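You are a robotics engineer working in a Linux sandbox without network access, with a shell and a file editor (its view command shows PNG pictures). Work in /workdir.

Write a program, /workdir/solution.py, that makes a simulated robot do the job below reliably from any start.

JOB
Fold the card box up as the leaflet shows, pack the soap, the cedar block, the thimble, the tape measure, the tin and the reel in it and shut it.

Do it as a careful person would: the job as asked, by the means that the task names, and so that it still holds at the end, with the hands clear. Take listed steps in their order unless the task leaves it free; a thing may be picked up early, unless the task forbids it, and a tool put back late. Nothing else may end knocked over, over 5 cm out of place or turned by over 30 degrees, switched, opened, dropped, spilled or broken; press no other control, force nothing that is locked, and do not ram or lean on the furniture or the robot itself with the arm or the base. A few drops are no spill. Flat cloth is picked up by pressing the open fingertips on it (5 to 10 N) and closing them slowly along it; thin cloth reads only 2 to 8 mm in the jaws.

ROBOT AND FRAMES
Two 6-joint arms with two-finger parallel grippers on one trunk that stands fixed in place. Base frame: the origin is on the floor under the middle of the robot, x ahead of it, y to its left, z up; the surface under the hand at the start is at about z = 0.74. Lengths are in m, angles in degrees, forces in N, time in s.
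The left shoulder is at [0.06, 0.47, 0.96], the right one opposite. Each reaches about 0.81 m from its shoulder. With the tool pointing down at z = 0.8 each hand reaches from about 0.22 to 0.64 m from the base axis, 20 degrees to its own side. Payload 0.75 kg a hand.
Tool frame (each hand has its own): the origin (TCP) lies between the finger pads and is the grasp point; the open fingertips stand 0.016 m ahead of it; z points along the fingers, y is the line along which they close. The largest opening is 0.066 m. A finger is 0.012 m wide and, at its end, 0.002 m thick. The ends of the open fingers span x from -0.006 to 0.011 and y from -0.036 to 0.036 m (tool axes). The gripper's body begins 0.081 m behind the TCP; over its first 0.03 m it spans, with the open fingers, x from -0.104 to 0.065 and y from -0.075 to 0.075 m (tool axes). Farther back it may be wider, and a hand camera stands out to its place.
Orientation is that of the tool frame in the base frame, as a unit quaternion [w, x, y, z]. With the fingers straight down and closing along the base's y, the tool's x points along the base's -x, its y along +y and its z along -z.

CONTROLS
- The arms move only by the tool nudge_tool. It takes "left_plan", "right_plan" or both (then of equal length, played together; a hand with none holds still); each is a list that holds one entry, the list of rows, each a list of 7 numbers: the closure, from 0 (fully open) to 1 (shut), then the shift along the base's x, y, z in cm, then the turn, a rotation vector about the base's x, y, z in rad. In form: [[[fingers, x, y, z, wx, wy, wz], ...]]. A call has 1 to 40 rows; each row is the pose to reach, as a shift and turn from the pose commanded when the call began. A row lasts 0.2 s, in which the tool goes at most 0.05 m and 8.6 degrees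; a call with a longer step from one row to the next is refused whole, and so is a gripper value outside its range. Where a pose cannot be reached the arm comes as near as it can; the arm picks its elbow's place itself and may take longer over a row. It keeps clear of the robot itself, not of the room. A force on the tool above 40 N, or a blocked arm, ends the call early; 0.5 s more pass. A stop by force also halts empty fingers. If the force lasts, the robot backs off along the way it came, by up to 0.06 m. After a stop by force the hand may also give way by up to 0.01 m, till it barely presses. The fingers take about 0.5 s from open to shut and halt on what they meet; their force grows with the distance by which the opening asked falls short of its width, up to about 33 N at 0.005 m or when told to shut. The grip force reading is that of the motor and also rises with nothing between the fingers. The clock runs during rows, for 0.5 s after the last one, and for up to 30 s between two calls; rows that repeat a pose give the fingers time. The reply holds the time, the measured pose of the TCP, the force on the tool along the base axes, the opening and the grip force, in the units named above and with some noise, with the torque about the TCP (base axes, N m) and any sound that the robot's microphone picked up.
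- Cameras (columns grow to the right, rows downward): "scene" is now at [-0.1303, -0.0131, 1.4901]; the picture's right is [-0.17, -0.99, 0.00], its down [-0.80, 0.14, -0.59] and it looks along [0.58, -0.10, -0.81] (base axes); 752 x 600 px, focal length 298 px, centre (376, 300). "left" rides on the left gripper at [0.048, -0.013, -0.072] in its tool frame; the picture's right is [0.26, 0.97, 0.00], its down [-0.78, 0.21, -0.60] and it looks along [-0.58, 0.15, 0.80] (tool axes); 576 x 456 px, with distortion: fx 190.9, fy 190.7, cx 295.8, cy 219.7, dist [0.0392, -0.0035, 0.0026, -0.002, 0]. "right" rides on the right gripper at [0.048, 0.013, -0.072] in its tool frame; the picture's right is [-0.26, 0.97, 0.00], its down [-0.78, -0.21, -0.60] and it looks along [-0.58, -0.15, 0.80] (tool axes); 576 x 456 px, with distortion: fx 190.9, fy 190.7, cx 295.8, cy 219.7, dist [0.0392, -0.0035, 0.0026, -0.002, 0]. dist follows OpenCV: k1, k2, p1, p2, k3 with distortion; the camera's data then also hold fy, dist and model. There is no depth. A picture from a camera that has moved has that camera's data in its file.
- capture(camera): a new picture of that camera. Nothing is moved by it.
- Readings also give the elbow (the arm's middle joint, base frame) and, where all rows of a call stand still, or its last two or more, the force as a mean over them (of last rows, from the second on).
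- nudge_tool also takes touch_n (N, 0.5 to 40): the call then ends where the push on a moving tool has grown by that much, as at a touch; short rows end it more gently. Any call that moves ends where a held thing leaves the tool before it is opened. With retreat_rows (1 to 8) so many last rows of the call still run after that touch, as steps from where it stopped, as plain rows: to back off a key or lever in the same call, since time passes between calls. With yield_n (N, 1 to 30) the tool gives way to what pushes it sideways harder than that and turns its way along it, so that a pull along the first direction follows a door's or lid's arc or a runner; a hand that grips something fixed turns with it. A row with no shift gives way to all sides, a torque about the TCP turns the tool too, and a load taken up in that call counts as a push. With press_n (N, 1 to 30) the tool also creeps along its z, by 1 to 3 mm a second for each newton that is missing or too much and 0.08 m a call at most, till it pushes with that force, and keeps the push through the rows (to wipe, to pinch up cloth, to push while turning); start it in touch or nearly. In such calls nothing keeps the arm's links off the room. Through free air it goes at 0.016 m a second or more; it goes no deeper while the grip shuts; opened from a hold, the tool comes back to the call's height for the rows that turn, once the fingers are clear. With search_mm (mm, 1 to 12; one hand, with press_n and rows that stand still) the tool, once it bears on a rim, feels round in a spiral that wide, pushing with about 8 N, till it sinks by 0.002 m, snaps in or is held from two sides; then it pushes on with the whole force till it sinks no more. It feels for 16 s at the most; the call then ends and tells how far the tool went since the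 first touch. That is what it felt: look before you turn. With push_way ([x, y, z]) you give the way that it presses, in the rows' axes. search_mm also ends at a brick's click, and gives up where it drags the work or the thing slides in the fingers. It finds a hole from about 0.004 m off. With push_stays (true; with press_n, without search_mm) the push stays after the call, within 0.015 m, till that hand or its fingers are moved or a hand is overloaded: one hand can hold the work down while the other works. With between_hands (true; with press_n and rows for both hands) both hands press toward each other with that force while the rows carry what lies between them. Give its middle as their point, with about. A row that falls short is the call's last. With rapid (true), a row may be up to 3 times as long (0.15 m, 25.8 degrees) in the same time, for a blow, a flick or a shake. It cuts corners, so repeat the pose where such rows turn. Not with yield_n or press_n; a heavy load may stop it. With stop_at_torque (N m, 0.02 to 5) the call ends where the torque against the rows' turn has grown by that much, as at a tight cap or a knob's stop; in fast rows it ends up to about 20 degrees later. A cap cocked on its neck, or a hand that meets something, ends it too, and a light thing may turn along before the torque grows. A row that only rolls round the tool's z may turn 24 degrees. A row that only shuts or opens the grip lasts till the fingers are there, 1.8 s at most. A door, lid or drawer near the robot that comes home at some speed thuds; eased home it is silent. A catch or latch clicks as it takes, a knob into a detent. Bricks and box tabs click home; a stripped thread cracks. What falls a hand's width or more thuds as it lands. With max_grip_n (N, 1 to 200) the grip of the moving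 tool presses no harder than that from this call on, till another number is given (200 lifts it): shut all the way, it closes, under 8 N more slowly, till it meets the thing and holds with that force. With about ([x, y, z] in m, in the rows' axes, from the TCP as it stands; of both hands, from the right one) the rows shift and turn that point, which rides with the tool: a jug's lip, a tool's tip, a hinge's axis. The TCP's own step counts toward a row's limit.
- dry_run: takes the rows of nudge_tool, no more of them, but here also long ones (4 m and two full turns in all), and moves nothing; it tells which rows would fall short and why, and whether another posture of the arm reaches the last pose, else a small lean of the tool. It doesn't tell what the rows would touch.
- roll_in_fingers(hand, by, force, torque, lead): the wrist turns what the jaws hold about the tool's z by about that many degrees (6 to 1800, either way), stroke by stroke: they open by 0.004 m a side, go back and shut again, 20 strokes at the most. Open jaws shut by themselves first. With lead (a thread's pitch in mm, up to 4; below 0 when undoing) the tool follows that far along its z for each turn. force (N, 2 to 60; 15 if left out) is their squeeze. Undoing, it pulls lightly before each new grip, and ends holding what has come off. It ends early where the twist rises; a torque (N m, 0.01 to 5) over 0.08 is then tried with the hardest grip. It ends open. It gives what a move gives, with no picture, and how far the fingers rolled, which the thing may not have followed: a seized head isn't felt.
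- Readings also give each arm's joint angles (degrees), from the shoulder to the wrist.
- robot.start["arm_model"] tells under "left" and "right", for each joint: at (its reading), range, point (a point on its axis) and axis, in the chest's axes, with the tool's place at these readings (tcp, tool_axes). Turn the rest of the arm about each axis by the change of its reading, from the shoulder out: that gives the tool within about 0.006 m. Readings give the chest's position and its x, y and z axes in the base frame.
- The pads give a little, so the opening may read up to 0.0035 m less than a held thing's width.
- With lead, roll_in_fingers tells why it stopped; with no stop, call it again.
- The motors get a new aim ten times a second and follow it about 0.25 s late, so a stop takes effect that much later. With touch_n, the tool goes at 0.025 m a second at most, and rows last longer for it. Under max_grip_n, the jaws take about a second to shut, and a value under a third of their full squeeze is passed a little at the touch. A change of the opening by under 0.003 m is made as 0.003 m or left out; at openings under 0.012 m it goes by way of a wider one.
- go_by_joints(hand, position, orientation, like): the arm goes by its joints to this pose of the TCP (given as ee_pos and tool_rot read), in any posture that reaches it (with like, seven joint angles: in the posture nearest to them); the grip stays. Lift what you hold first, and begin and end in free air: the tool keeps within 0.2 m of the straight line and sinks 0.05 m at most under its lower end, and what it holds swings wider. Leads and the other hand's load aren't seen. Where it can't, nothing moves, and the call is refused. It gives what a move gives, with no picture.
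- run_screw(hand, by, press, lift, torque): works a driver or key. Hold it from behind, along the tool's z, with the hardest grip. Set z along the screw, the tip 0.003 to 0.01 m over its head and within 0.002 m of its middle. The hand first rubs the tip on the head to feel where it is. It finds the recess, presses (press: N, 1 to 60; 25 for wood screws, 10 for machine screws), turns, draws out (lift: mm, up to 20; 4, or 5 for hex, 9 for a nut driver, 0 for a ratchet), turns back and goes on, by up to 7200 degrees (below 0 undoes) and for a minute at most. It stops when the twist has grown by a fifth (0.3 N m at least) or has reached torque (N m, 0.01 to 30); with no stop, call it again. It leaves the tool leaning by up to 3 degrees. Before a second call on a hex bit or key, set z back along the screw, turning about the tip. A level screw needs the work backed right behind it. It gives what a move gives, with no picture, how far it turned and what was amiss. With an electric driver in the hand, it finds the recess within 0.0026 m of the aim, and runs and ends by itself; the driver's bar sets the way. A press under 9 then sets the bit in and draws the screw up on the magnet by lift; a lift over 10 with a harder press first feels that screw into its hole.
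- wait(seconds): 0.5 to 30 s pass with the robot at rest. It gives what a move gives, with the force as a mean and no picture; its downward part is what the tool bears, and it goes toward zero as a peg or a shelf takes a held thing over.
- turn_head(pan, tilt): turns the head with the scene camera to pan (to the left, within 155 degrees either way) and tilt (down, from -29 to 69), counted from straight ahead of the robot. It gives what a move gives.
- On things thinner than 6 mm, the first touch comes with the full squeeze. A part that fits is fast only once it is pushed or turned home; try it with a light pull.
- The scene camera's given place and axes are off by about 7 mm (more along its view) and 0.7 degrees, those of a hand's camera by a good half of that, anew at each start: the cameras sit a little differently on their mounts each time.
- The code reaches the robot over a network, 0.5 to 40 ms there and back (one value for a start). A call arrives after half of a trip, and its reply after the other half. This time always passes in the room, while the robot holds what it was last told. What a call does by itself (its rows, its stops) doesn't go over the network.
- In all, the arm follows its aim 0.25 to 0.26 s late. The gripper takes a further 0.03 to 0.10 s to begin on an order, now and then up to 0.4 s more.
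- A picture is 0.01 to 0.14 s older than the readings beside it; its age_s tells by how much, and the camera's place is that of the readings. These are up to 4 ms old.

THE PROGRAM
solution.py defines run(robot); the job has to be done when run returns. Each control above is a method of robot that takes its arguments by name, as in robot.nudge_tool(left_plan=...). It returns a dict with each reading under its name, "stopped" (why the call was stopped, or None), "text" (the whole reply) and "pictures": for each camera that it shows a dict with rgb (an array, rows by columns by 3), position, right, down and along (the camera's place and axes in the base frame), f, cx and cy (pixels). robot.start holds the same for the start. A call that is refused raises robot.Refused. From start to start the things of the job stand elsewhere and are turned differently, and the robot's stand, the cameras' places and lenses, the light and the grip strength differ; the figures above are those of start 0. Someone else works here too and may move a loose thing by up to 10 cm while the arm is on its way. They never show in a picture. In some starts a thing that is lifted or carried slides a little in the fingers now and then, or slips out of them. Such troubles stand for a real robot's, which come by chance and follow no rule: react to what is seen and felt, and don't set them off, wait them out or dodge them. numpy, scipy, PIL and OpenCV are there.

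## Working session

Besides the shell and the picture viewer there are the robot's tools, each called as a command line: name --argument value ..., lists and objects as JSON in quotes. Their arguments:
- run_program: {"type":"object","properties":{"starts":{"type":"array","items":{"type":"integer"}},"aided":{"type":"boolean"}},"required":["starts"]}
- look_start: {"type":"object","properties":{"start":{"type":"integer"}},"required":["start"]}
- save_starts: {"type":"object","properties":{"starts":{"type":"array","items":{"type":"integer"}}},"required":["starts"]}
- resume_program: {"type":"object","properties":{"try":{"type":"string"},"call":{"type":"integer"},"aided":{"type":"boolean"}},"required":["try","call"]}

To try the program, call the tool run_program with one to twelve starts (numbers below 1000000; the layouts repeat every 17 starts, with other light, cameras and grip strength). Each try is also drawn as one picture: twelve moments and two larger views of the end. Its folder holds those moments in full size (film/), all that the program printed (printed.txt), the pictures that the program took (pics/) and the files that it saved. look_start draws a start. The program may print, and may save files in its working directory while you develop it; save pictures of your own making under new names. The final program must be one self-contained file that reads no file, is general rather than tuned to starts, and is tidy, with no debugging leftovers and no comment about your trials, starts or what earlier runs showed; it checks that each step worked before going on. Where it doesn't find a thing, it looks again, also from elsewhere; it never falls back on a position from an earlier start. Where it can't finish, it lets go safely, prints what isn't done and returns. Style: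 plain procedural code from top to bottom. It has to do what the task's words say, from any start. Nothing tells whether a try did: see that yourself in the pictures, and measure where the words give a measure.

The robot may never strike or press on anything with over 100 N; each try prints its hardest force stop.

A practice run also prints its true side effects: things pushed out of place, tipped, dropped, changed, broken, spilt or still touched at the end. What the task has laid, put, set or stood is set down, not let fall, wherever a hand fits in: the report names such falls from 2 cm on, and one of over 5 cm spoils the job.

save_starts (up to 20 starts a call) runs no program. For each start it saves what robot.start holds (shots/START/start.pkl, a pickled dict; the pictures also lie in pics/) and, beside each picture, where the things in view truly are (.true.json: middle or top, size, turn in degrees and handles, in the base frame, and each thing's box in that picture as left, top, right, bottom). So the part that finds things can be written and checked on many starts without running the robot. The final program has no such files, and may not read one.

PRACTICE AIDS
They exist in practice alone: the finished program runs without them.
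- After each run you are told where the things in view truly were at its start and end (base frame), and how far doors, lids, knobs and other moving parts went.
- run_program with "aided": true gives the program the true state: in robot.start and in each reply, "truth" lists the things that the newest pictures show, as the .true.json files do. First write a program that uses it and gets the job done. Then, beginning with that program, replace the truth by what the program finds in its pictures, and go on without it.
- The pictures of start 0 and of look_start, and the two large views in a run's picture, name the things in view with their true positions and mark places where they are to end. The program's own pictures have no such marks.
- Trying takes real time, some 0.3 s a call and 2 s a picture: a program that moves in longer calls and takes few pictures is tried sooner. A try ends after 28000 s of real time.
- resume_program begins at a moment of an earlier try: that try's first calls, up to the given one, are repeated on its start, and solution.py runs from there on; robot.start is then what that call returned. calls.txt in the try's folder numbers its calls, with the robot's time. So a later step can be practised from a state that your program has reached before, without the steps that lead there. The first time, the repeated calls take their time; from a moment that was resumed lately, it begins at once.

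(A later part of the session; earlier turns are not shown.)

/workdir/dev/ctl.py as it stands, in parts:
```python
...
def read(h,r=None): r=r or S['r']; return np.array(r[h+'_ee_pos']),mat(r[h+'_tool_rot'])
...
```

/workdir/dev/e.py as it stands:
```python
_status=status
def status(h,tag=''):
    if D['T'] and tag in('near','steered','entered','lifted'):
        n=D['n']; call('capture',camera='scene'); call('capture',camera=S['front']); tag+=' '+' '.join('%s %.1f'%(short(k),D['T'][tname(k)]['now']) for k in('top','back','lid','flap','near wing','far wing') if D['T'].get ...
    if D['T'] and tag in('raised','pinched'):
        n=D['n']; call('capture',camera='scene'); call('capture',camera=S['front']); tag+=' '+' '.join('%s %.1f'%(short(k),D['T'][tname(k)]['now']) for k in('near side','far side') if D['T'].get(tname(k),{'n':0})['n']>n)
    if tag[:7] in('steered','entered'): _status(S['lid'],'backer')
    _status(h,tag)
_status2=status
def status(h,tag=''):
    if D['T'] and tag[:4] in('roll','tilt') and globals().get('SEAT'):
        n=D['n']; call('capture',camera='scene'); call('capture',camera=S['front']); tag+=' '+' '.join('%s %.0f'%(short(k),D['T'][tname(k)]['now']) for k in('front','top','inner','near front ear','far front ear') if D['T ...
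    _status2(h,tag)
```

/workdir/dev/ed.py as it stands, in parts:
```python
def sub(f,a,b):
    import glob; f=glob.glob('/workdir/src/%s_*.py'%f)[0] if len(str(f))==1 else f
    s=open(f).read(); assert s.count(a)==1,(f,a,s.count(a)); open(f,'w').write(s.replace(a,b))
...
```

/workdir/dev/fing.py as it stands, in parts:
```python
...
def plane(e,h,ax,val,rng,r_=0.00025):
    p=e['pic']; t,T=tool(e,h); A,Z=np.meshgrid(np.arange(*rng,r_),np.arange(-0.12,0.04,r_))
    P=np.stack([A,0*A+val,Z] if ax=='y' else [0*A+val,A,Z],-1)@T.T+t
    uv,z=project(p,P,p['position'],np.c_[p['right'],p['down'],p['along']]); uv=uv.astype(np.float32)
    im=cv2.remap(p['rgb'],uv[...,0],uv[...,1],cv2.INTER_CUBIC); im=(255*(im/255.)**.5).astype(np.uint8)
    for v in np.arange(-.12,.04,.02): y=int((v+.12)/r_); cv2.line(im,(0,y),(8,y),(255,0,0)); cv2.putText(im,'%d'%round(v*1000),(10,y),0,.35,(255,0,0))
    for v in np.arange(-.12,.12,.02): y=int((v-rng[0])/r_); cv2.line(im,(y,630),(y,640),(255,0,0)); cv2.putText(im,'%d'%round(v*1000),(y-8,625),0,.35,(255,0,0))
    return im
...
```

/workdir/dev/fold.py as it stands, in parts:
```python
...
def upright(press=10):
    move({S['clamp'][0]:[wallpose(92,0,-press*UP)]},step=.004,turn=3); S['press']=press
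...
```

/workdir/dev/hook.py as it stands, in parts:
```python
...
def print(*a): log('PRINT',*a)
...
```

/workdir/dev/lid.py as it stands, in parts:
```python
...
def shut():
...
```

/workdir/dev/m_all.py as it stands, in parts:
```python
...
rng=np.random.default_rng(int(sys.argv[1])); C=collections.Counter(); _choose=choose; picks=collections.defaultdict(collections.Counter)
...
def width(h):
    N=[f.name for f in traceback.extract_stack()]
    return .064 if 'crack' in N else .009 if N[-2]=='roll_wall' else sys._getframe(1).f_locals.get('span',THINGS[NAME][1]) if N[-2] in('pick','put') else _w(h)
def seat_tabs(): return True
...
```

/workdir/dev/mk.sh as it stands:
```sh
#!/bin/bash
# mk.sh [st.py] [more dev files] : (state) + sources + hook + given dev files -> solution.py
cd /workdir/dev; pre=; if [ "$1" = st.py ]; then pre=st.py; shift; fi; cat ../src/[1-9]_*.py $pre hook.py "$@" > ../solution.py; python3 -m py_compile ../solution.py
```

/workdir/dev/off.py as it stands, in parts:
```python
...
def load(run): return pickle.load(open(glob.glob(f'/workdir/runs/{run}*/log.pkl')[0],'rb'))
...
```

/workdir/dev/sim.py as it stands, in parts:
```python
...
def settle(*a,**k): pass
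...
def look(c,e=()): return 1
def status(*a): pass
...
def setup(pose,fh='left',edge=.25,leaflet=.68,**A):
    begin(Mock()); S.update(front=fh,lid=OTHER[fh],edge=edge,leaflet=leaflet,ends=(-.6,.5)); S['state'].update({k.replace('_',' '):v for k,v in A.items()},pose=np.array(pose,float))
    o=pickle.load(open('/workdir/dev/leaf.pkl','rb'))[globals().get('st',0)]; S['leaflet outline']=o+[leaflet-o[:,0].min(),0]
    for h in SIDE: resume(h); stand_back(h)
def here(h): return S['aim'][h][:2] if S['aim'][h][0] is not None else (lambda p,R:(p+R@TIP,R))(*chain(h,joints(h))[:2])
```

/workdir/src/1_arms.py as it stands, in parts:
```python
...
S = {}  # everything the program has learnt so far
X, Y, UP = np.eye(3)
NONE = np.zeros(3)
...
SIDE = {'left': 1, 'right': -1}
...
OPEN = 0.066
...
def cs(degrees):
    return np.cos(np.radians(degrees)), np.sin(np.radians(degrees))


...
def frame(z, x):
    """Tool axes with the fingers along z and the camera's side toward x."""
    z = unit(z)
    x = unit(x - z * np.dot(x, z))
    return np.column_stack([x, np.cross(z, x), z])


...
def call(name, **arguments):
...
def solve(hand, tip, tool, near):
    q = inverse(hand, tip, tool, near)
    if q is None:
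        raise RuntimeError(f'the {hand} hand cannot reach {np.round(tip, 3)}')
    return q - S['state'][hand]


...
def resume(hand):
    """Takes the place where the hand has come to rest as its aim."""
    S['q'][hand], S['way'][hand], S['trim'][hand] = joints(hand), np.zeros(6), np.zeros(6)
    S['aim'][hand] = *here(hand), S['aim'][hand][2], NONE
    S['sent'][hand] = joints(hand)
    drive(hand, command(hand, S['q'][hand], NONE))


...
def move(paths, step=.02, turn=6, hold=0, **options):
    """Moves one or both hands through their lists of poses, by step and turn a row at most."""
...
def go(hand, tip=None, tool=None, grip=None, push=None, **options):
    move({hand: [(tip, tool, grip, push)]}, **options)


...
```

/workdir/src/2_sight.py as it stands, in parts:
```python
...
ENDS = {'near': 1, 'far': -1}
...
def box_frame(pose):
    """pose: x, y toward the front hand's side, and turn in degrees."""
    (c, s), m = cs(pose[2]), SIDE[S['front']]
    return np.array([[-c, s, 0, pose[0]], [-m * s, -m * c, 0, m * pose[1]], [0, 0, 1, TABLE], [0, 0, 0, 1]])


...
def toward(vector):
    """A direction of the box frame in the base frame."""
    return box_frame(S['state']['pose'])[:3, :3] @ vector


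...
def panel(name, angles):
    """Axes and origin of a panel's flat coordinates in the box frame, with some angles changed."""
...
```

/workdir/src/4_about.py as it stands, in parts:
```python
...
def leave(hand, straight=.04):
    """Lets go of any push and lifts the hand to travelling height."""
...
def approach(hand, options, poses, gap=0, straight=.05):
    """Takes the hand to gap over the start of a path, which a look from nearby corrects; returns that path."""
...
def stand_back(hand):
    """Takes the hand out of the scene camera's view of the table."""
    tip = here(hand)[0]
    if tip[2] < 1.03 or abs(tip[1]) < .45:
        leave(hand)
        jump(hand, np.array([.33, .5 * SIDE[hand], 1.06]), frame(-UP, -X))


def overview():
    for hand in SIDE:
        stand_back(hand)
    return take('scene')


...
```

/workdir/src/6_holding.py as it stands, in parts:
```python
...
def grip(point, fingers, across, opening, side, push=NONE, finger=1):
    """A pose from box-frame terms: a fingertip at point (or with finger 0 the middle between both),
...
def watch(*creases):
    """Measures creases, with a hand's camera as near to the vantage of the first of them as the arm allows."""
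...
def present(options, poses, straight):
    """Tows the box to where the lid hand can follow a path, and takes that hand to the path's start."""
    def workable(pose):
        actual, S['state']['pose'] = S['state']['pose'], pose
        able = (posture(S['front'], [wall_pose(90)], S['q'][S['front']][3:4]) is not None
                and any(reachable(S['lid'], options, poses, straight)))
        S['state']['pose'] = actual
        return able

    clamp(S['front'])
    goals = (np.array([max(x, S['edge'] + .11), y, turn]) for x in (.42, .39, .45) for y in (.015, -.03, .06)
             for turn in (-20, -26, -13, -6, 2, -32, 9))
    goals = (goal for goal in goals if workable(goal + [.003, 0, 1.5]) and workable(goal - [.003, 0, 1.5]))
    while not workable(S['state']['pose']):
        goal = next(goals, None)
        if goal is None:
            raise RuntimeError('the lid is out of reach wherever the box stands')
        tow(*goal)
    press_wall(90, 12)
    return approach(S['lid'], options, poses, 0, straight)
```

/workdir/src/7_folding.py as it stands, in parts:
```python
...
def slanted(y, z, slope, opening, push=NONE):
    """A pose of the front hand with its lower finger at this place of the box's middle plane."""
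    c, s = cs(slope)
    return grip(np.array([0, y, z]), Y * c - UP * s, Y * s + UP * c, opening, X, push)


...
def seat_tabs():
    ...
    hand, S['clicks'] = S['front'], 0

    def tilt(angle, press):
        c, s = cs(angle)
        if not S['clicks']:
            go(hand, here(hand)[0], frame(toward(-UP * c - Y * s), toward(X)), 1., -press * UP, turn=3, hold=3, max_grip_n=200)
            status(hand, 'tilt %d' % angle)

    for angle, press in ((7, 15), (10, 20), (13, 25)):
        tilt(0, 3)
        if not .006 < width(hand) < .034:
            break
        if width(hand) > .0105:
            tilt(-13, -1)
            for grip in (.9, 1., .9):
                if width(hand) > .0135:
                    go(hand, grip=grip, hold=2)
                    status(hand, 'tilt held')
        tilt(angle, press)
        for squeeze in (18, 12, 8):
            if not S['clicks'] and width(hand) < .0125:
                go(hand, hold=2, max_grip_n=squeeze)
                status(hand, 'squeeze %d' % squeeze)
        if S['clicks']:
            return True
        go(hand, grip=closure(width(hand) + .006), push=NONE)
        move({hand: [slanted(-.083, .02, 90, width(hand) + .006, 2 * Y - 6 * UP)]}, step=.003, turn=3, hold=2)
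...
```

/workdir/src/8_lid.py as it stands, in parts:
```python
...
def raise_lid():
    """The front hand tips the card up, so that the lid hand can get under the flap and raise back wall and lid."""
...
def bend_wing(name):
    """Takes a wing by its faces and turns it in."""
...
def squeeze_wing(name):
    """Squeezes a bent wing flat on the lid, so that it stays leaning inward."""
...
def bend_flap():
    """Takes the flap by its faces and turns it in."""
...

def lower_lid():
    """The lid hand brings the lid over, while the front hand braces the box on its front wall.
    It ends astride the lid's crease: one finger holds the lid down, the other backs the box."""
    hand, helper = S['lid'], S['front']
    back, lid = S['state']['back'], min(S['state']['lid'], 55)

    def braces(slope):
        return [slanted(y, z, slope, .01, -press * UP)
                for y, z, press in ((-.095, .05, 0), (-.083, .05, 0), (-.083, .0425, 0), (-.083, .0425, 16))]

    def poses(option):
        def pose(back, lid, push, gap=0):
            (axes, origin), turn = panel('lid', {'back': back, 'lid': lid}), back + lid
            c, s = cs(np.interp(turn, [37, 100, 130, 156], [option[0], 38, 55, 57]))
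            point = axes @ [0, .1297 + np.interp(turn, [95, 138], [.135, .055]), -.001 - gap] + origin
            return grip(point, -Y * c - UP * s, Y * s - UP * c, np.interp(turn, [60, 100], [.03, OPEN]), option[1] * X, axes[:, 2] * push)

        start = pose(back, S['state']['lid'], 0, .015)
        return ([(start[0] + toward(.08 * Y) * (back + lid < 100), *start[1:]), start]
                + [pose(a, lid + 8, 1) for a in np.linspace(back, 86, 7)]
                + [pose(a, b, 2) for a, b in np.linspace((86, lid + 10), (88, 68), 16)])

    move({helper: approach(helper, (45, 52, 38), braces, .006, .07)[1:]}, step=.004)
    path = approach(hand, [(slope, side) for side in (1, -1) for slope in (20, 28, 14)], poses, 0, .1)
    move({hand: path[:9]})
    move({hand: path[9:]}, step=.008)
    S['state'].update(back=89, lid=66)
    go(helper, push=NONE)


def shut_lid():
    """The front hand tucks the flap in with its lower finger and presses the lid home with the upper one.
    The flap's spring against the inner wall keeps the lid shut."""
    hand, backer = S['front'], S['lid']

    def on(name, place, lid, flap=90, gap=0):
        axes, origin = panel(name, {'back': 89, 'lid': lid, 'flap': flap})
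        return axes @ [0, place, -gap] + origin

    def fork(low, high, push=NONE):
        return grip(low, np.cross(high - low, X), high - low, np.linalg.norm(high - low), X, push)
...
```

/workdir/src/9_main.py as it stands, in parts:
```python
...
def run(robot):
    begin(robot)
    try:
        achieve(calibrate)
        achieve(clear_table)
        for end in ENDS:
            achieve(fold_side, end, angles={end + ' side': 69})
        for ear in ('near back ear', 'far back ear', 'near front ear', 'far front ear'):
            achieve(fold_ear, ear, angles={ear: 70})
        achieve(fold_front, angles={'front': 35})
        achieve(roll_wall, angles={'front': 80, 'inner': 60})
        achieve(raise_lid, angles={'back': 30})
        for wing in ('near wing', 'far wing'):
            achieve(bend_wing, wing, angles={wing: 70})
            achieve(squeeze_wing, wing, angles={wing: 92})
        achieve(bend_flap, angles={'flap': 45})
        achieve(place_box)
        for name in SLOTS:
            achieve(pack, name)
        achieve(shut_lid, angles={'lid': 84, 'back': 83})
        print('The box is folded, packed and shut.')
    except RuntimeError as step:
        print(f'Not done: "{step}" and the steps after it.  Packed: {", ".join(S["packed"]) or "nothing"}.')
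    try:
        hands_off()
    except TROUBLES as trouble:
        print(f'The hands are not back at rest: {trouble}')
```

```bash
cd /workdir && cat dev/ed.py && cat > /tmp/edit.py <<'EOF'
exec(open('dev/ed.py').read())
sub(7,"""    for angle, press in ((7, 15), (10, 20), (13, 25)):""","""    for angle, press in ((7, 15), (10, 20), (10, 20), (13, 25), (13, 25)):""")
sub(7,"""            for grip in (.9, 1., .9):
                if width(hand) > .0135:
                    go(hand, grip=grip, hold=2)
                    status(hand, 'tilt held')
""","")
s=open('src/8_lid.py').read()
i=s.index('def lower_lid():')
s=s[:i]+'''def lower_lid():
    """The lid hand brings the lid over, while the front hand braces the box on its front wall.
    It ends astride the lid's crease: one finger holds the lid down, the other backs the box."""
    hand, helper = S['lid'], S['front']
    back, lid = S['state']['back'], S['state']['lid']

    def braces(slope):
        return [slanted(y, z, slope, .01, -press * UP)
                for y, z, press in ((-.095, .05, 0), (-.083, .05, 0), (-.083, .0425, 0), (-.083, .0425, 16))]

    def poses(option):
        low, side = option

        def on_lid(back, lid, push, gap=0, back_off=0):
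            (axes, origin), turn = panel('lid', {'back': back, 'lid': lid}), back + lid
            c, s = cs(np.interp(turn, [37, 100, 130, 156], [low, 38, 55, 57]))
            point = axes @ [0, .1297 + np.interp(turn, [95, 138], [.135, .055]), -.001 - gap] + origin + back_off * Y
            return grip(point, -Y * c - UP * s, Y * s - UP * c, np.interp(turn, [60, 100], [.03, OPEN]), side * X, push * axes[:, 2])

        def on_wall(back, push, slope=low + 10, opening=.03, back_off=0):
            (axes, origin), (c, s) = panel('back', {'back': back}), cs(slope)
            return grip(axes @ [0, .1235, 0] + origin + back_off * Y, -Y * c - UP * s, UP * c - Y * s, opening, side * X, -push * Y)

        if lid > 32 and back > 38:  # the wings of a lid so bent catch on the back ears unless the wall comes up first
            return ([on_wall(back, 0, back_off=.045)] + [on_wall(*terms) for terms in np.linspace((back, 0), (90, 11), 8)]
                    + [on_wall(90, 10, 40, .06), on_wall(90, 8, 52, OPEN), on_wall(90, 5, 58, OPEN), on_lid(88, 68, 2)])
        return ([on_lid(back, lid, 0, .015, .08), on_lid(back, lid, 0, .015)] + [on_lid(a, lid + 8, 1) for a in np.linspace(back, 86, 7)]
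                + [on_lid(a, b, 2) for a, b in np.linspace((86, lid + 10), (88, 68), 16)])

    overview()
    move({helper: approach(helper, (45, 52, 38), braces, .006, .07)[1:]}, step=.004)
    path = approach(hand, [(low, side) for side in (1, -1) for low in (20, 28, 14)], poses, 0, .1)
    S['state'].update(back=54, lid=50)
    move({hand: path[:9]}, step=.015)
    status(hand, 'raised back')
    move({hand: path[9:]}, step=.008)
    S['state'].update(back=89, lid=64)
    go(helper, push=NONE)
    status(helper, 'lowered')
    move({helper: [slanted(-.097, .05, 45, .01), slanted(-.14, .07, 48, .01)]}, step=.008)
    look(SIDE, ['lid', 'flap'])


def outside(name, place, lid, flap=90, gap=0):
    """A point on the middle line of the lid or its flap, while the back wall stands upright."""
    axes, origin = panel(name, {'back': 90, 'lid': lid, 'flap': flap})
    return axes @ [0, place, -gap] + origin


def fork(low, high, push=NONE):
    """The pose with the fingertips at these two points of the box's middle plane."""
    return grip(low, np.cross(high - low, X), high - low, np.linalg.norm(high - low), X, push)


def lower_fingertip(hand):
    """Its place in the box frame."""
    tip, tool = here(hand)
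    point = tip - width(hand) / 2 * tool[:, 1] * np.sign(tool[2, 1])
    return np.linalg.solve(box_frame(S['state']['pose']), [*point, 1])[:3]


def tuck_flap():
    """The front hand's lower finger pushes the flap just past the inner wall, and the upper one takes the lid down.
    A flap bent further would lose its spring, which has to keep the lid shut."""
    hand, backer = S['front'], S['lid']
    lid, flap = S['state']['lid'], S['state']['flap']

    def pose(low, shove=0, press=0):
        return fork(low, low + [0, .036, .0174], shove * Y - press * UP)

    def squeeze(low, shove, press):
        answer = None, None, None, toward(-(shove + 3.5) * (Y + .35 * UP))
        move({hand: [pose(low, shove, press)], backer: [answer]}, step=.003)
        finger = lower_fingertip(hand)
        status(hand, 'squeeze %.1f %.1f %s %s' % (shove, press, 1000 * finger, 1000 * lower_fingertip(backer)))
        return finger[1] + .0825 - lower_fingertip(backer)[1], finger[2]

    over = outside('flap', .308, lid, flap, .021)
    move({hand: [pose(over - .075 * Y), pose(over)]}, step=.01)
    settle(hand)
    move({hand: [pose(outside('flap', .308, lid, flap, .001))]}, step=.004)
    status(hand, 'near')
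    shove, press, goal = 2, 2, -.0695
    for height in (.079, .066, .057):
        for _ in range(12):
            y, z = squeeze(np.array([0, -.069, height]), shove, press)
            if y < goal:
                shove += min(1, .4 + 100 * (goal - y))
            elif z > height + .004:
                press, goal = press + 1, goal + .0005
            else:
                break
        else:
            raise RuntimeError('the flap does not go in')
        status(hand, 'steered')
    move({hand: [fork(np.array([0, -.102, .062]), outside('lid', .255, 80), -press * UP)],
          backer: [(None, None, None, toward(-2 * Y))]}, step=.004)
    status(hand, 'entered')


def shut_lid():
    """Tucks the flap in, unless it is in already, and presses the lid home."""
    hand = S['front']

    def pressing(lid, press, lift=0):
        high = outside('lid', .262, lid) + lift * UP
        return fork(high - [0, .06, .004], high, -press * UP)

    if S['state']['back'] + S['state']['lid'] < 167:
        lower_lid()
        tuck_flap()
    else:
        approach(hand, [0], lambda _: [pressing(80, 0, .01), pressing(92, 0)])
    move({hand: [pressing(91, 6)]}, step=.003)
    S['state'].update(back=88, lid=92, flap=88)
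    status(hand, 'held')
    stand_back(S['lid'])
    call('wait', seconds=25)
    status(hand, 'down')
    move({hand: [pressing(91, 0, .025)]}, step=.003)
    status(hand, 'lifted')
    move({hand: [pressing(91, 0, .06)]})
    leave(hand)
    watch('lid', 'back')
    turn = S['state']['back'] + S['state']['lid']
    if turn > 160:  # the wings, inside the back ears, fix the back wall
        S['state'].update(back=87.5, lid=turn - 87.5)
    else:
        S['state'].update(back=54, lid=50, flap=66)
        watch('lid', 'back')


'''
open('src/8_lid.py','w').write(s)
sub(9,"angles={'lid': 84, 'back': 83}","angles={'lid': 88, 'back': 86}")
EOF
python3 /tmp/edit.py; cat dev/sim.py dev/m_all.py | head -120
```

```text
def sub(f,a,b):
    import glob; f=glob.glob('/workdir/src/%s_*.py'%f)[0] if len(str(f))==1 else f
    s=open(f).read(); assert s.count(a)==1,(f,a,s.count(a)); open(f,'w').write(s.replace(a,b))
def func(f,name,new):
    import glob,re; f=glob.glob('/workdir/src/%s_*.py'%f)[0]; s=open(f).read(); i=s.index('\ndef %s('%name)+1
    m=re.search(r'\n\n\n(?=\S)',s[i:]); j=i+m.start() if m else len(s.rstrip('\n')); open(f,'w').write(s[:i]+new.strip('\n')+s[j:])
# a robot without physics that moves as told: for reach checks and syntax
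exec(open('/workdir/dev/off.py').read())
class Mock:
    class Refused(Exception): pass
    def __init__(s):
        s.q={h:np.radians([45,8,85,0,88,45.]) for h in SIDE}; s.g={h:0. for h in SIDE}; s.t=0; s.calls=0; s.w=.002; s.start=s.reply()
    def reply(s):
        r=dict(clock=s.t,text='',stopped=None); s.calls+=1
        for h in SIDE:
            p,R=chain(h,s.q[h])[:2]; x,y,z,w=Rotation.from_matrix(R).as_quat()
            r.update({h+'_ee_pos':p,h+'_tool_rot':[w,x,y,z],h+'_joint angles':np.degrees(np.insert(s.q[h],2,0)),h+'_force':[0,0,0],h+'_grip_width':max(s.w or 0,.066*(1-s.g[h]))})
        return r
    def go_by_joints(s,hand,position,orientation,like): s.q[hand]=np.radians(np.delete(like,2)); s.t+=2.5; return s.reply()
    def nudge_tool(s,**k):
        for h in SIDE:
            if h+'_plan' in k:
                p,R=chain(h,s.q[h])[:2]; last=np.zeros(7); n=len(k[h+'_plan'][0])
                for w in np.array(k[h+'_plan'][0]):
                    if np.linalg.norm(w[1:4]-last[1:4])>5 or np.linalg.norm(rotvec(rot(w[4:])@rot(last[4:]).T))>.15: raise s.Refused('row too long %s'%(w-last))
                    last=w; Q=rot(w[4:])@R; s.q[h]=inverse(h,p+w[1:4]/100+Q@TIP,Q,s.q[h]); s.g[h]=w[0]
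                    if s.q[h] is None: raise s.Refused('beyond reach')
        s.t+=.5+.2*n; return s.reply()
    def wait(s,seconds): s.t+=seconds; return s.reply()
def settle(*a,**k): pass
def take(c): return None
def look(c,e=()): return 1
def status(*a): pass
def log(*a): pass
def mark(*a): pass
def setup(pose,fh='left',edge=.25,leaflet=.68,**A):
    begin(Mock()); S.update(front=fh,lid=OTHER[fh],edge=edge,leaflet=leaflet,ends=(-.6,.5)); S['state'].update({k.replace('_',' '):v for k,v in A.items()},pose=np.array(pose,float))
    o=pickle.load(open('/workdir/dev/leaf.pkl','rb'))[globals().get('st',0)]; S['leaflet outline']=o+[leaflet-o[:,0].min(),0]
    for h in SIDE: resume(h); stand_back(h)
def here(h): return S['aim'][h][:2] if S['aim'][h][0] is not None else (lambda p,R:(p+R@TIP,R))(*chain(h,joints(h))[:2])
exec(open('/workdir/dev/sim.py').read())
import collections,traceback
rng=np.random.default_rng(int(sys.argv[1])); C=collections.Counter(); _choose=choose; picks=collections.defaultdict(collections.Counter)
def choose(h,o,p,*a):
    r=_choose(h,o,p,*a)
    if len(o)>1: picks[p.__qualname__.split('.')[0]+' '+cur][r[0]]+=1
    return r
def look(c,e=()):
    if 'shut_lid' in [f.name for f in traceback.extract_stack()]: return
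    S['state'].update({k:{'back':44 if S['state']['flap']<40 else 26,'lid':14}.get(k,S['state'][k])+rng.normal()*4 for k in e})
    if traceback.extract_stack()[-2].name in('slide','tow'): S['state']['pose']=S['state']['pose']+rng.uniform(-1,1,3)*[.0069,.012,2.9]
_w=width
def width(h):
    N=[f.name for f in traceback.extract_stack()]
    return .064 if 'crack' in N else .009 if N[-2]=='roll_wall' else sys._getframe(1).f_locals.get('span',THINGS[NAME][1]) if N[-2] in('pick','put') else _w(h)
def seat_tabs(): return True
def locate(name,view,near=None): return near
_pick=pick
def pick(name,*a):
    global NAME; NAME=name; return _pick(name,*a)
_tow=tow
def tow(*g): picks['tow '+cur][tuple(np.round(g,2).tolist())]+=1; _tow(*g)
LAY=pickle.load(open('/workdir/dev/lay.pkl','rb'))
for st,(pose,front,edge,leaf) in LAY.items():
    setup(pose,front,edge,leaf); t0=time.time()
    T=json.load(open(glob.glob(f'/workdir/shots/{st}/pics/*scene.true.json')[0])); T=T if isinstance(T,list) else T.get('things',T)
    S['spots']={t['name']:np.array([*t['centre'][:2],t['yaw']]) for t in T if t['name'] in THINGS}; S['ends']=(-.58,.52)
    for k in SIDE: S['state'][k]=rng.normal(size=6)*np.radians([.6,.3,.3,2.5,2,3])
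    for h in SIDE: resume(h)
    try:
        cur='clear'; n=0
        for name,(x,y,_) in list(S['spots'].items()):
            if abs(y)<.365 and x<max(.67,edge+.38): set_aside(name); n+=1
        for e in ENDS: cur=e; fold_side(e)
        for k in('near back ear','far back ear','near front ear','far front ear'): cur=k; fold_ear(k)
        cur='front'; fold_front(); cur='roll'; roll_wall(); cur='lid'; raise_lid()
        for e in ENDS: cur=e; bend_wing(e+' wing'); squeeze_wing(e+' wing')
        cur='flap'; bend_flap(); cur='tow'; tow(.40,0,0); let_go(S['front']); overview(); m=0
        for k in SLOTS:
            cur=k
            for i in range(6):
                if pack(k): break
                m+=1
            else: raise RuntimeError('not packed')
        cur='shut'; overview(); shut_lid()
        print(st,'ok %.0f s %d calls'%(S['robot'].t,S['robot'].calls),n,m,'cpu %.0f'%(time.time()-t0))
    except RuntimeError as e: print(st,cur,e,[f.name for f in traceback.extract_tb(e.__traceback__)[1:]],S['state']['pose'],edge,leaf)
for k,v in picks.items(): print(k,dict(v))
```

```bash
cd /workdir && python3 - <<'EOF'
exec(open('dev/ed.py').read())
sub('/workdir/dev/m_all.py',"def seat_tabs(): return True\n","def seat_tabs(): return True\n_lf=lower_fingertip\ndef lower_fingertip(h): return np.array([0,.0825,.04]) if h==S['lid'] else _lf(h)\n")
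sub('/workdir/dev/m_all.py',"cur='shut'; overview(); shut_lid()\n","cur='shut'; shut_lid(); cur='shut2'; S['state'].update(back=54+rng.normal()*4,lid=50+rng.normal()*4,flap=66); S['state']['pose']=S['state']['pose']+rng.uniform(-1,1,3)*[.01,.02,5]; shut_lid(); cur='shut3'; S['state']['lid']=85; shut_lid()\n")
sub('/workdir/dev/e.py',"('near','steered','entered','lifted')","('raised back','lowered','near','steered','entered','held','down','lifted')")
sub('/workdir/dev/e.py',"    if tag[:7] in('steered','entered'): _status(S['lid'],'backer')\n","")
EOF
for s in 6 7; do python3 dev/m_all.py $s > /tmp/m$s.txt & done; wait; cat /tmp/m6.txt /tmp/m7.txt | grep -E '^[0-9]' | grep -v ' ok '; grep -E "shut" /tmp/m6.txt; head -3 /tmp/m6.txt
```

```text
9 far the lid is out of reach wherever the box stands ['bend_wing', 'present'] [ 0.437  0.095 -1.317] 0.3240000000000001 0.7290000000000005
lower_lid shut {45: 17, (20, 1): 17}
lower_lid shut2 {45: 17, (20, 1): 17}
0 ok 1070 s 467 calls 4 0 cpu 2
1 ok 1078 s 467 calls 4 0 cpu 3
2 ok 1073 s 467 calls 4 0 cpu 2
```

```bash
cd /workdir && cat dev/m3.py | head -30; python3 -c "
import pickle;L=pickle.load(open('dev/lay.pkl','rb'));print({k:(v[1],round(v[2],3),round(v[3],3)) for k,v in L.items()})"; cat > dev/m8.py <<'EOF'
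exec(open('/workdir/dev/sim.py').read())
import collections,traceback
rng=np.random.default_rng(int(sys.argv[1])); LAY=pickle.load(open('/workdir/dev/lay.pkl','rb')); C=collections.Counter(); G=collections.Counter()
def look(c,e=()):
    S['state'].update({k:{'back':44 if S['state']['flap']<40 else 26,'lid':14}.get(k,S['state'][k])+rng.normal()*4 for k in e})
    if traceback.extract_stack()[-2].name in('slide','tow'): S['state']['pose']=S['state']['pose']+rng.uniform(-1,1,3)*[.0069,.012,2.9]
_tow=tow
def tow(*g): G[(cur,)+tuple(np.round(g,2).tolist())]+=1; _tow(*g)
for st in map(int,sys.argv[3:]):
  pose,front,edge,leaf=LAY[st]
  for i in range(int(sys.argv[2])):
    setup((max(.415,edge+.11),.02,0),front,edge,leaf,near_side=90,far_side=90,front=90,top=80,inner=99,near_back_ear=88,far_back_ear=88,near_front_ear=90,far_front_ear=90)
    for k in SIDE: S['state'][k]=rng.normal(size=6)*np.radians([.6,.3,.3,2.5,2,3])
    for h in SIDE: resume(h)
    try:
        cur='lid'; raise_lid()
        for e in ENDS: cur=e+' b'; bend_wing(e+' wing'); cur=e+' s'; squeeze_wing(e+' wing')
        cur='flap'; bend_flap(); C[st,'ok']+=1
    except RuntimeError as e: C[st,cur,str(e)[:20]]+=1; print(st,cur,S['state']['back'],S['state']['lid'],S['state']['far wing'],np.degrees(S['state'][S['lid']]).round(1))
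print(C)
EOF
timeout 500 python3 dev/m8.py 1 30 9 > /tmp/a.txt & timeout 500 python3 dev/m8.py 2 30 9 > /tmp/b.txt; wait; cat /tmp/a.txt /tmp/b.txt
```

```text
exec(open('/workdir/dev/sim.py').read())
def why(hand, poses, twist):
    path=[np.array([0,0,0,twist,0,0])]
    for i,(tip,tool,*_) in enumerate(poses):
        q=inverse(hand,tip,tool,path[-1])
        if q is None: return 'reach@%d'%i
        q,(x,y,z)=q-S['state'][hand],(tip+BODY@tool.T).T
        for j in range(6):
            if q[j]<LIMITS[j,0]+.07 or q[j]>LIMITS[j,1]-.07: return 'lim%d@%d'%(j,i)
        if abs(q[4])<.22: return 'sing@%d'%i
        if len(path)>1 and (np.abs(q-path[-1]).max()>2 or q[4]*path[-1][4]<0): return 'flip@%d'%i
        if q[2]<.38: return 'straight@%d'%i
        if z.min()<TABLE+.004: return 'table@%d'%i
        if np.any((x<.195)&(z<.85)): return 'platform@%d(%.3f)'%(i,x[z<.85].min())
        if outside_of(S['leaflet outline'], np.column_stack([x - .2 * (z - TABLE), y])).min() < .005: return 'leaflet@%d'%i
        path.append(q)
    return 'ok'
if __name__=='__main__':
  LAY=pickle.load(open('/workdir/dev/lay.pkl','rb'))
  for st,(pose,front,edge,leaf) in LAY.items(): print(st,np.round(pose,3),front,round(edge,3),round(leaf,3))
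  for end,x,edge in (('near',.448,.2),('near',.48,.32),('far',.352,.2),('far',.37,.32)):
    setup([x,.06,0],'left',edge,edge+.42); lifter='right'; out=ENDS[end]*X
    for tilt in (20,30,35,42,50):
        path=([under_side(lifter, end, tilt, 0, radius, push) for radius, push in ((.0555, -UP), (.0445, -4 * out))]
                + [pushing_side(lifter, end, tilt, angle) for angle in range(3, 64, 4)]
                + [under_side(lifter, end, tilt, 20, .06, NONE)])
        P=way_up(lifter,path[0],.05)[::-1]+path+way_up(lifter,path[-1],.04)[:1]
        print(end,x,tilt,[why(lifter,P,t) for t in (0,np.pi)])
{0: ('left', np.float64(0.243), np.float64(0.642)), 1: ('left', np.float64(0.249), np.float64(0.669)), 2: ('left', np.float64(0.234), np.float64(0.675)), 3: ('left', np.float64(0.252), np.float64(0.654)), 4: ('left', np.float64(0.237), np.float64(0.678)), 5: ('left', np.float64(0.225), np.float64(0.627)), 6: ('right', np.float64(0.279), np.float64(0.666)), 7: ('left', np.float64(0.246), np.float64(0.684)), 8: ('left', np.float64(0.276), np.float64(0.711)), 9: ('left', np.float64(0.324), np.float64(0.729)), 10: ('left', np.float64(0.24), np.float64(0.663)), 11: ('right', np.float64(0.273), np.float64(0.717)), 12: ('left', np.float64(0.291), np.float64(0.717)), 13: ('left', np.float64(0.237), np.float64(0.699)), 14: ('left', np.float64(0.225), np.float64(0.609)), 15: ('left', np.float64(0.21), np.float64(0.606)), 16: ('left', np.float64(0.216), np.float64(0.63))}
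Counter({(9, 'ok'): 30})
Counter({(9, 'ok'): 30})
```

```bash
cd /workdir && python3 - <<'EOF'
exec(open('dev/ed.py').read())
sub(6,"""for y in (.015, -.03, .06)
             for turn in (-20, -26, -13, -6, 2, -32, 9))""","""for y in (.015, -.03, .06, -.07)
             for turn in (-20, -26, -13, -6, 2, -32, 9, -39))""")
EOF
for s in 6 7; do python3 dev/m_all.py $s > /tmp/m$s.txt & done; wait; cat /tmp/m6.txt /tmp/m7.txt | grep -E '^[0-9]' | grep -v ' ok '; grep "tow far" /tmp/m6.txt /tmp/m7.txt; dev/mk.sh e.py
```

```text
/tmp/m6.txt:tow far {(0.42, 0.02, -20.0): 6, (0.42, -0.03, -39.0): 1}
/tmp/m7.txt:tow far {(0.42, 0.02, -20.0): 5, (0.43, -0.03, -39.0): 1}
```

run_program --starts '[13,6]' --aided true

```text
start 13: the program ran to its end; ended at 1194 s after 770 calls; force stops 0; side effects: none; picture: runs/096_start13/film.png
truly, at the start (base frame, m): card box middle [0.447, 0.075, 0.741], turned 166.0 degrees; soap middle [0.505, 0.413, 0.75], turned 101.0 degrees; card box inside top [0.446, 0.073, 0.743], turned 166.0 degrees; cedar block middle [0.357, -0.328, 0.749], turned -131.0 degrees; thimble middle [0.526, -0.262, 0.751], turned -92.0 degrees; tape measure middle [0.698, -0.305, 0.748], turned 48.0 degrees; tin middle [0.289, 0.393, 0.749], turned 140.0 degrees; reel middle [0.643, 0.093, 0.752], turned 53.0 degrees; card box lid middle [0.397, -0.125, 0.741], turned to 0.0 degrees (shut 90.0, open 0.0); card box lid flap middle [0.374, -0.219, 0.741], turned to 0.0 degrees (shut 90.0, open 0.0); card box right lid wing middle [0.289, -0.102, 0.741], turned to 0.0 degrees (shut 90.0, open 0.0); card box right front ear middle [0.356, 0.208, 0.741], turned to -0.0 degrees (shut 90.0, open 0.0); card box left lid wing middle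 [0.503, -0.155, 0.741], turned to 0.0 degrees (shut 90.0, open 0.0); card box back wall middle [0.421, -0.028, 0.741], turned to -0.0 degrees (shut 90.0, open 0.0); card box wall top middle [0.479, 0.204, 0.741], turned to -0.0 degrees (shut 90.0, open 0.0); card box front wall middle [0.472, 0.177, 0.741], turned to -0.0 degrees (shut 90.0, open 0.0)
truly, at the end (base frame, m): card box middle [0.391, 0.004, 0.741], turned 179.0 degrees; soap middle [0.438, 0.029, 0.753], turned 0.0 degrees; card box inside top [0.391, 0.002, 0.743], turned 179.0 degrees; cedar block middle [0.365, -0.333, 0.755], turned -175.0 degrees; thimble middle [0.523, -0.397, 0.751], turned -93.0 degrees; tape measure middle [0.698, -0.305, 0.748], turned 48.0 degrees; tin middle [0.331, 0.029, 0.752], turned 139.0 degrees; reel middle [0.377, 0.028, 0.755], turned 50.0 degrees; card box lid flap middle [0.388, -0.249, 0.863], turned to 61.4 degrees (shut 90.0, open 0.0); card box right lid wing middle [0.299, -0.178, 0.818], turned to 96.4 degrees (shut 90.0, open 0.0); card box lid middle [0.389, -0.187, 0.801], turned to 11.8 degrees (shut 90.0, open 0.0); drum head middle [0.368, -0.755, 0.749], turned -90.0 degrees; drum shell middle [0.565, -0.72, 0.802], turned -90.0 degrees; card box left lid wing middle [0.479, -0.18, 0.818], turned to 95.6 degrees (shut 90.0, open 0.0)
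truly, parts that move: card box lid turns from 90 (shut) to 0 (open) degrees: 0 at the start, -0.3 to 29.2 on the way, 11.8 at the end; card box lid flap turns from 90 (shut) to 0 (open) degrees: 0 at the start, -26.1 to 104.7 on the way, 61.4 at the end; card box right lid wing turns from 90 (shut) to 0 (open) degrees: 0 at the start, 0 to 165 on the way, 96.4 at the end; card box right front ear turns from 90 (shut) to 0 (open) degrees: -0 at the start, -0 to 143.5 on the way, 89.6 at the end; card box left lid wing turns from 90 (shut) to 0 (open) degrees: 0 at the start, 0 to 165 on the way, 95.6 at the end; card box back wall turns from 90 (shut) to 0 (open) degrees: -0 at the start, -1.3 to 44.8 on the way, 21.5 at the end; card box wall top turns from 90 (shut) to 0 (open) degrees: -0 at the start, -0 to 97.4 on the way, 79.7 at the end; card box front wall turns from 90 (shut) to 0 (open) degrees: -0 at the start, -0 to 91.4 on the way, 89.5 at the end

start 6: the program ran to its end; ended at 1214 s after 744 calls; force stops 0; side effects: none; picture: runs/096_start6/film.png
truly, at the start (base frame, m): card box middle [0.452, -0.073, 0.741], turned 12.0 degrees; soap middle [0.428, 0.318, 0.75], turned 37.0 degrees; card box inside top [0.452, -0.071, 0.743], turned 12.0 degrees; cedar block middle [0.617, -0.493, 0.749], turned -94.0 degrees; thimble middle [0.487, -0.321, 0.751], turned 158.0 degrees; tape measure middle [0.703, -0.363, 0.748], turned 53.0 degrees; tin middle [0.392, 0.415, 0.749], turned 146.0 degrees; reel middle [0.343, 0.308, 0.752], turned -77.0 degrees; card box left lid wing middle [0.301, 0.109, 0.741], turned to 0.0 degrees (shut 90.0, open 0.0); card box lid middle [0.41, 0.129, 0.741], turned to 0.0 degrees (shut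 90.0, open 0.0); card box left back ear middle [0.313, 0.005, 0.741], turned to 0.0 degrees (shut 90.0, open 0.0); card box lid flap middle [0.391, 0.223, 0.741], turned to 0.0 degrees (shut 90.0, open 0.0); card box back wall middle [0.431, 0.03, 0.741], turned to -0.0 degrees (shut 90.0, open 0.0); card box left side middle [0.334, -0.098, 0.741], turned to 0.0 degrees (shut 90.0, open 0.0); card box left front ear middle [0.356, -0.203, 0.741], turned to -0.0 degrees (shut 90.0, open 0.0); card box right lid wing middle [0.518, 0.154, 0.741], turned to 0.0 degrees (shut 90.0, open 0.0)
truly, at the end (base frame, m): card box inside top [0.403, -0.006, 0.743], turned -1.0 degrees
truly, parts that move: card box left lid wing turns from 90 (shut) to 0 (open) degrees: 0 at the start, -0.2 to 166.3 on the way, 97.5 at the end; card box lid turns from 90 (shut) to 0 (open) degrees: 0 at the start, -1.1 to 94.7 on the way, 94.7 at the end; card box left back ear turns from 90 (shut) to 0 (open) degrees: 0 at the start, 0 to 145.9 on the way, 90 at the end; card box lid flap turns from 90 (shut) to 0 (open) degrees: 0 at the start, -28.9 to 110.6 on the way, 85 at the end; card box back wall turns from 90 (shut) to 0 (open) degrees: -0 at the start, -0.6 to 90.5 on the way, 87.7 at the end; card box left side turns from 90 (shut) to 0 (open) degrees: 0 at the start, 0 to 132.5 on the way, 89.6 at the end; card box left front ear turns from 90 (shut) to 0 (open) degrees: -0 at the start, -0 to 145.8 on the way, 89.6 at the end; card box right lid wing turns from 90 (shut) to 0 (open) degrees: 0 at the start, -0.1 to 167.5 on the way, 98.9 at the end
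```

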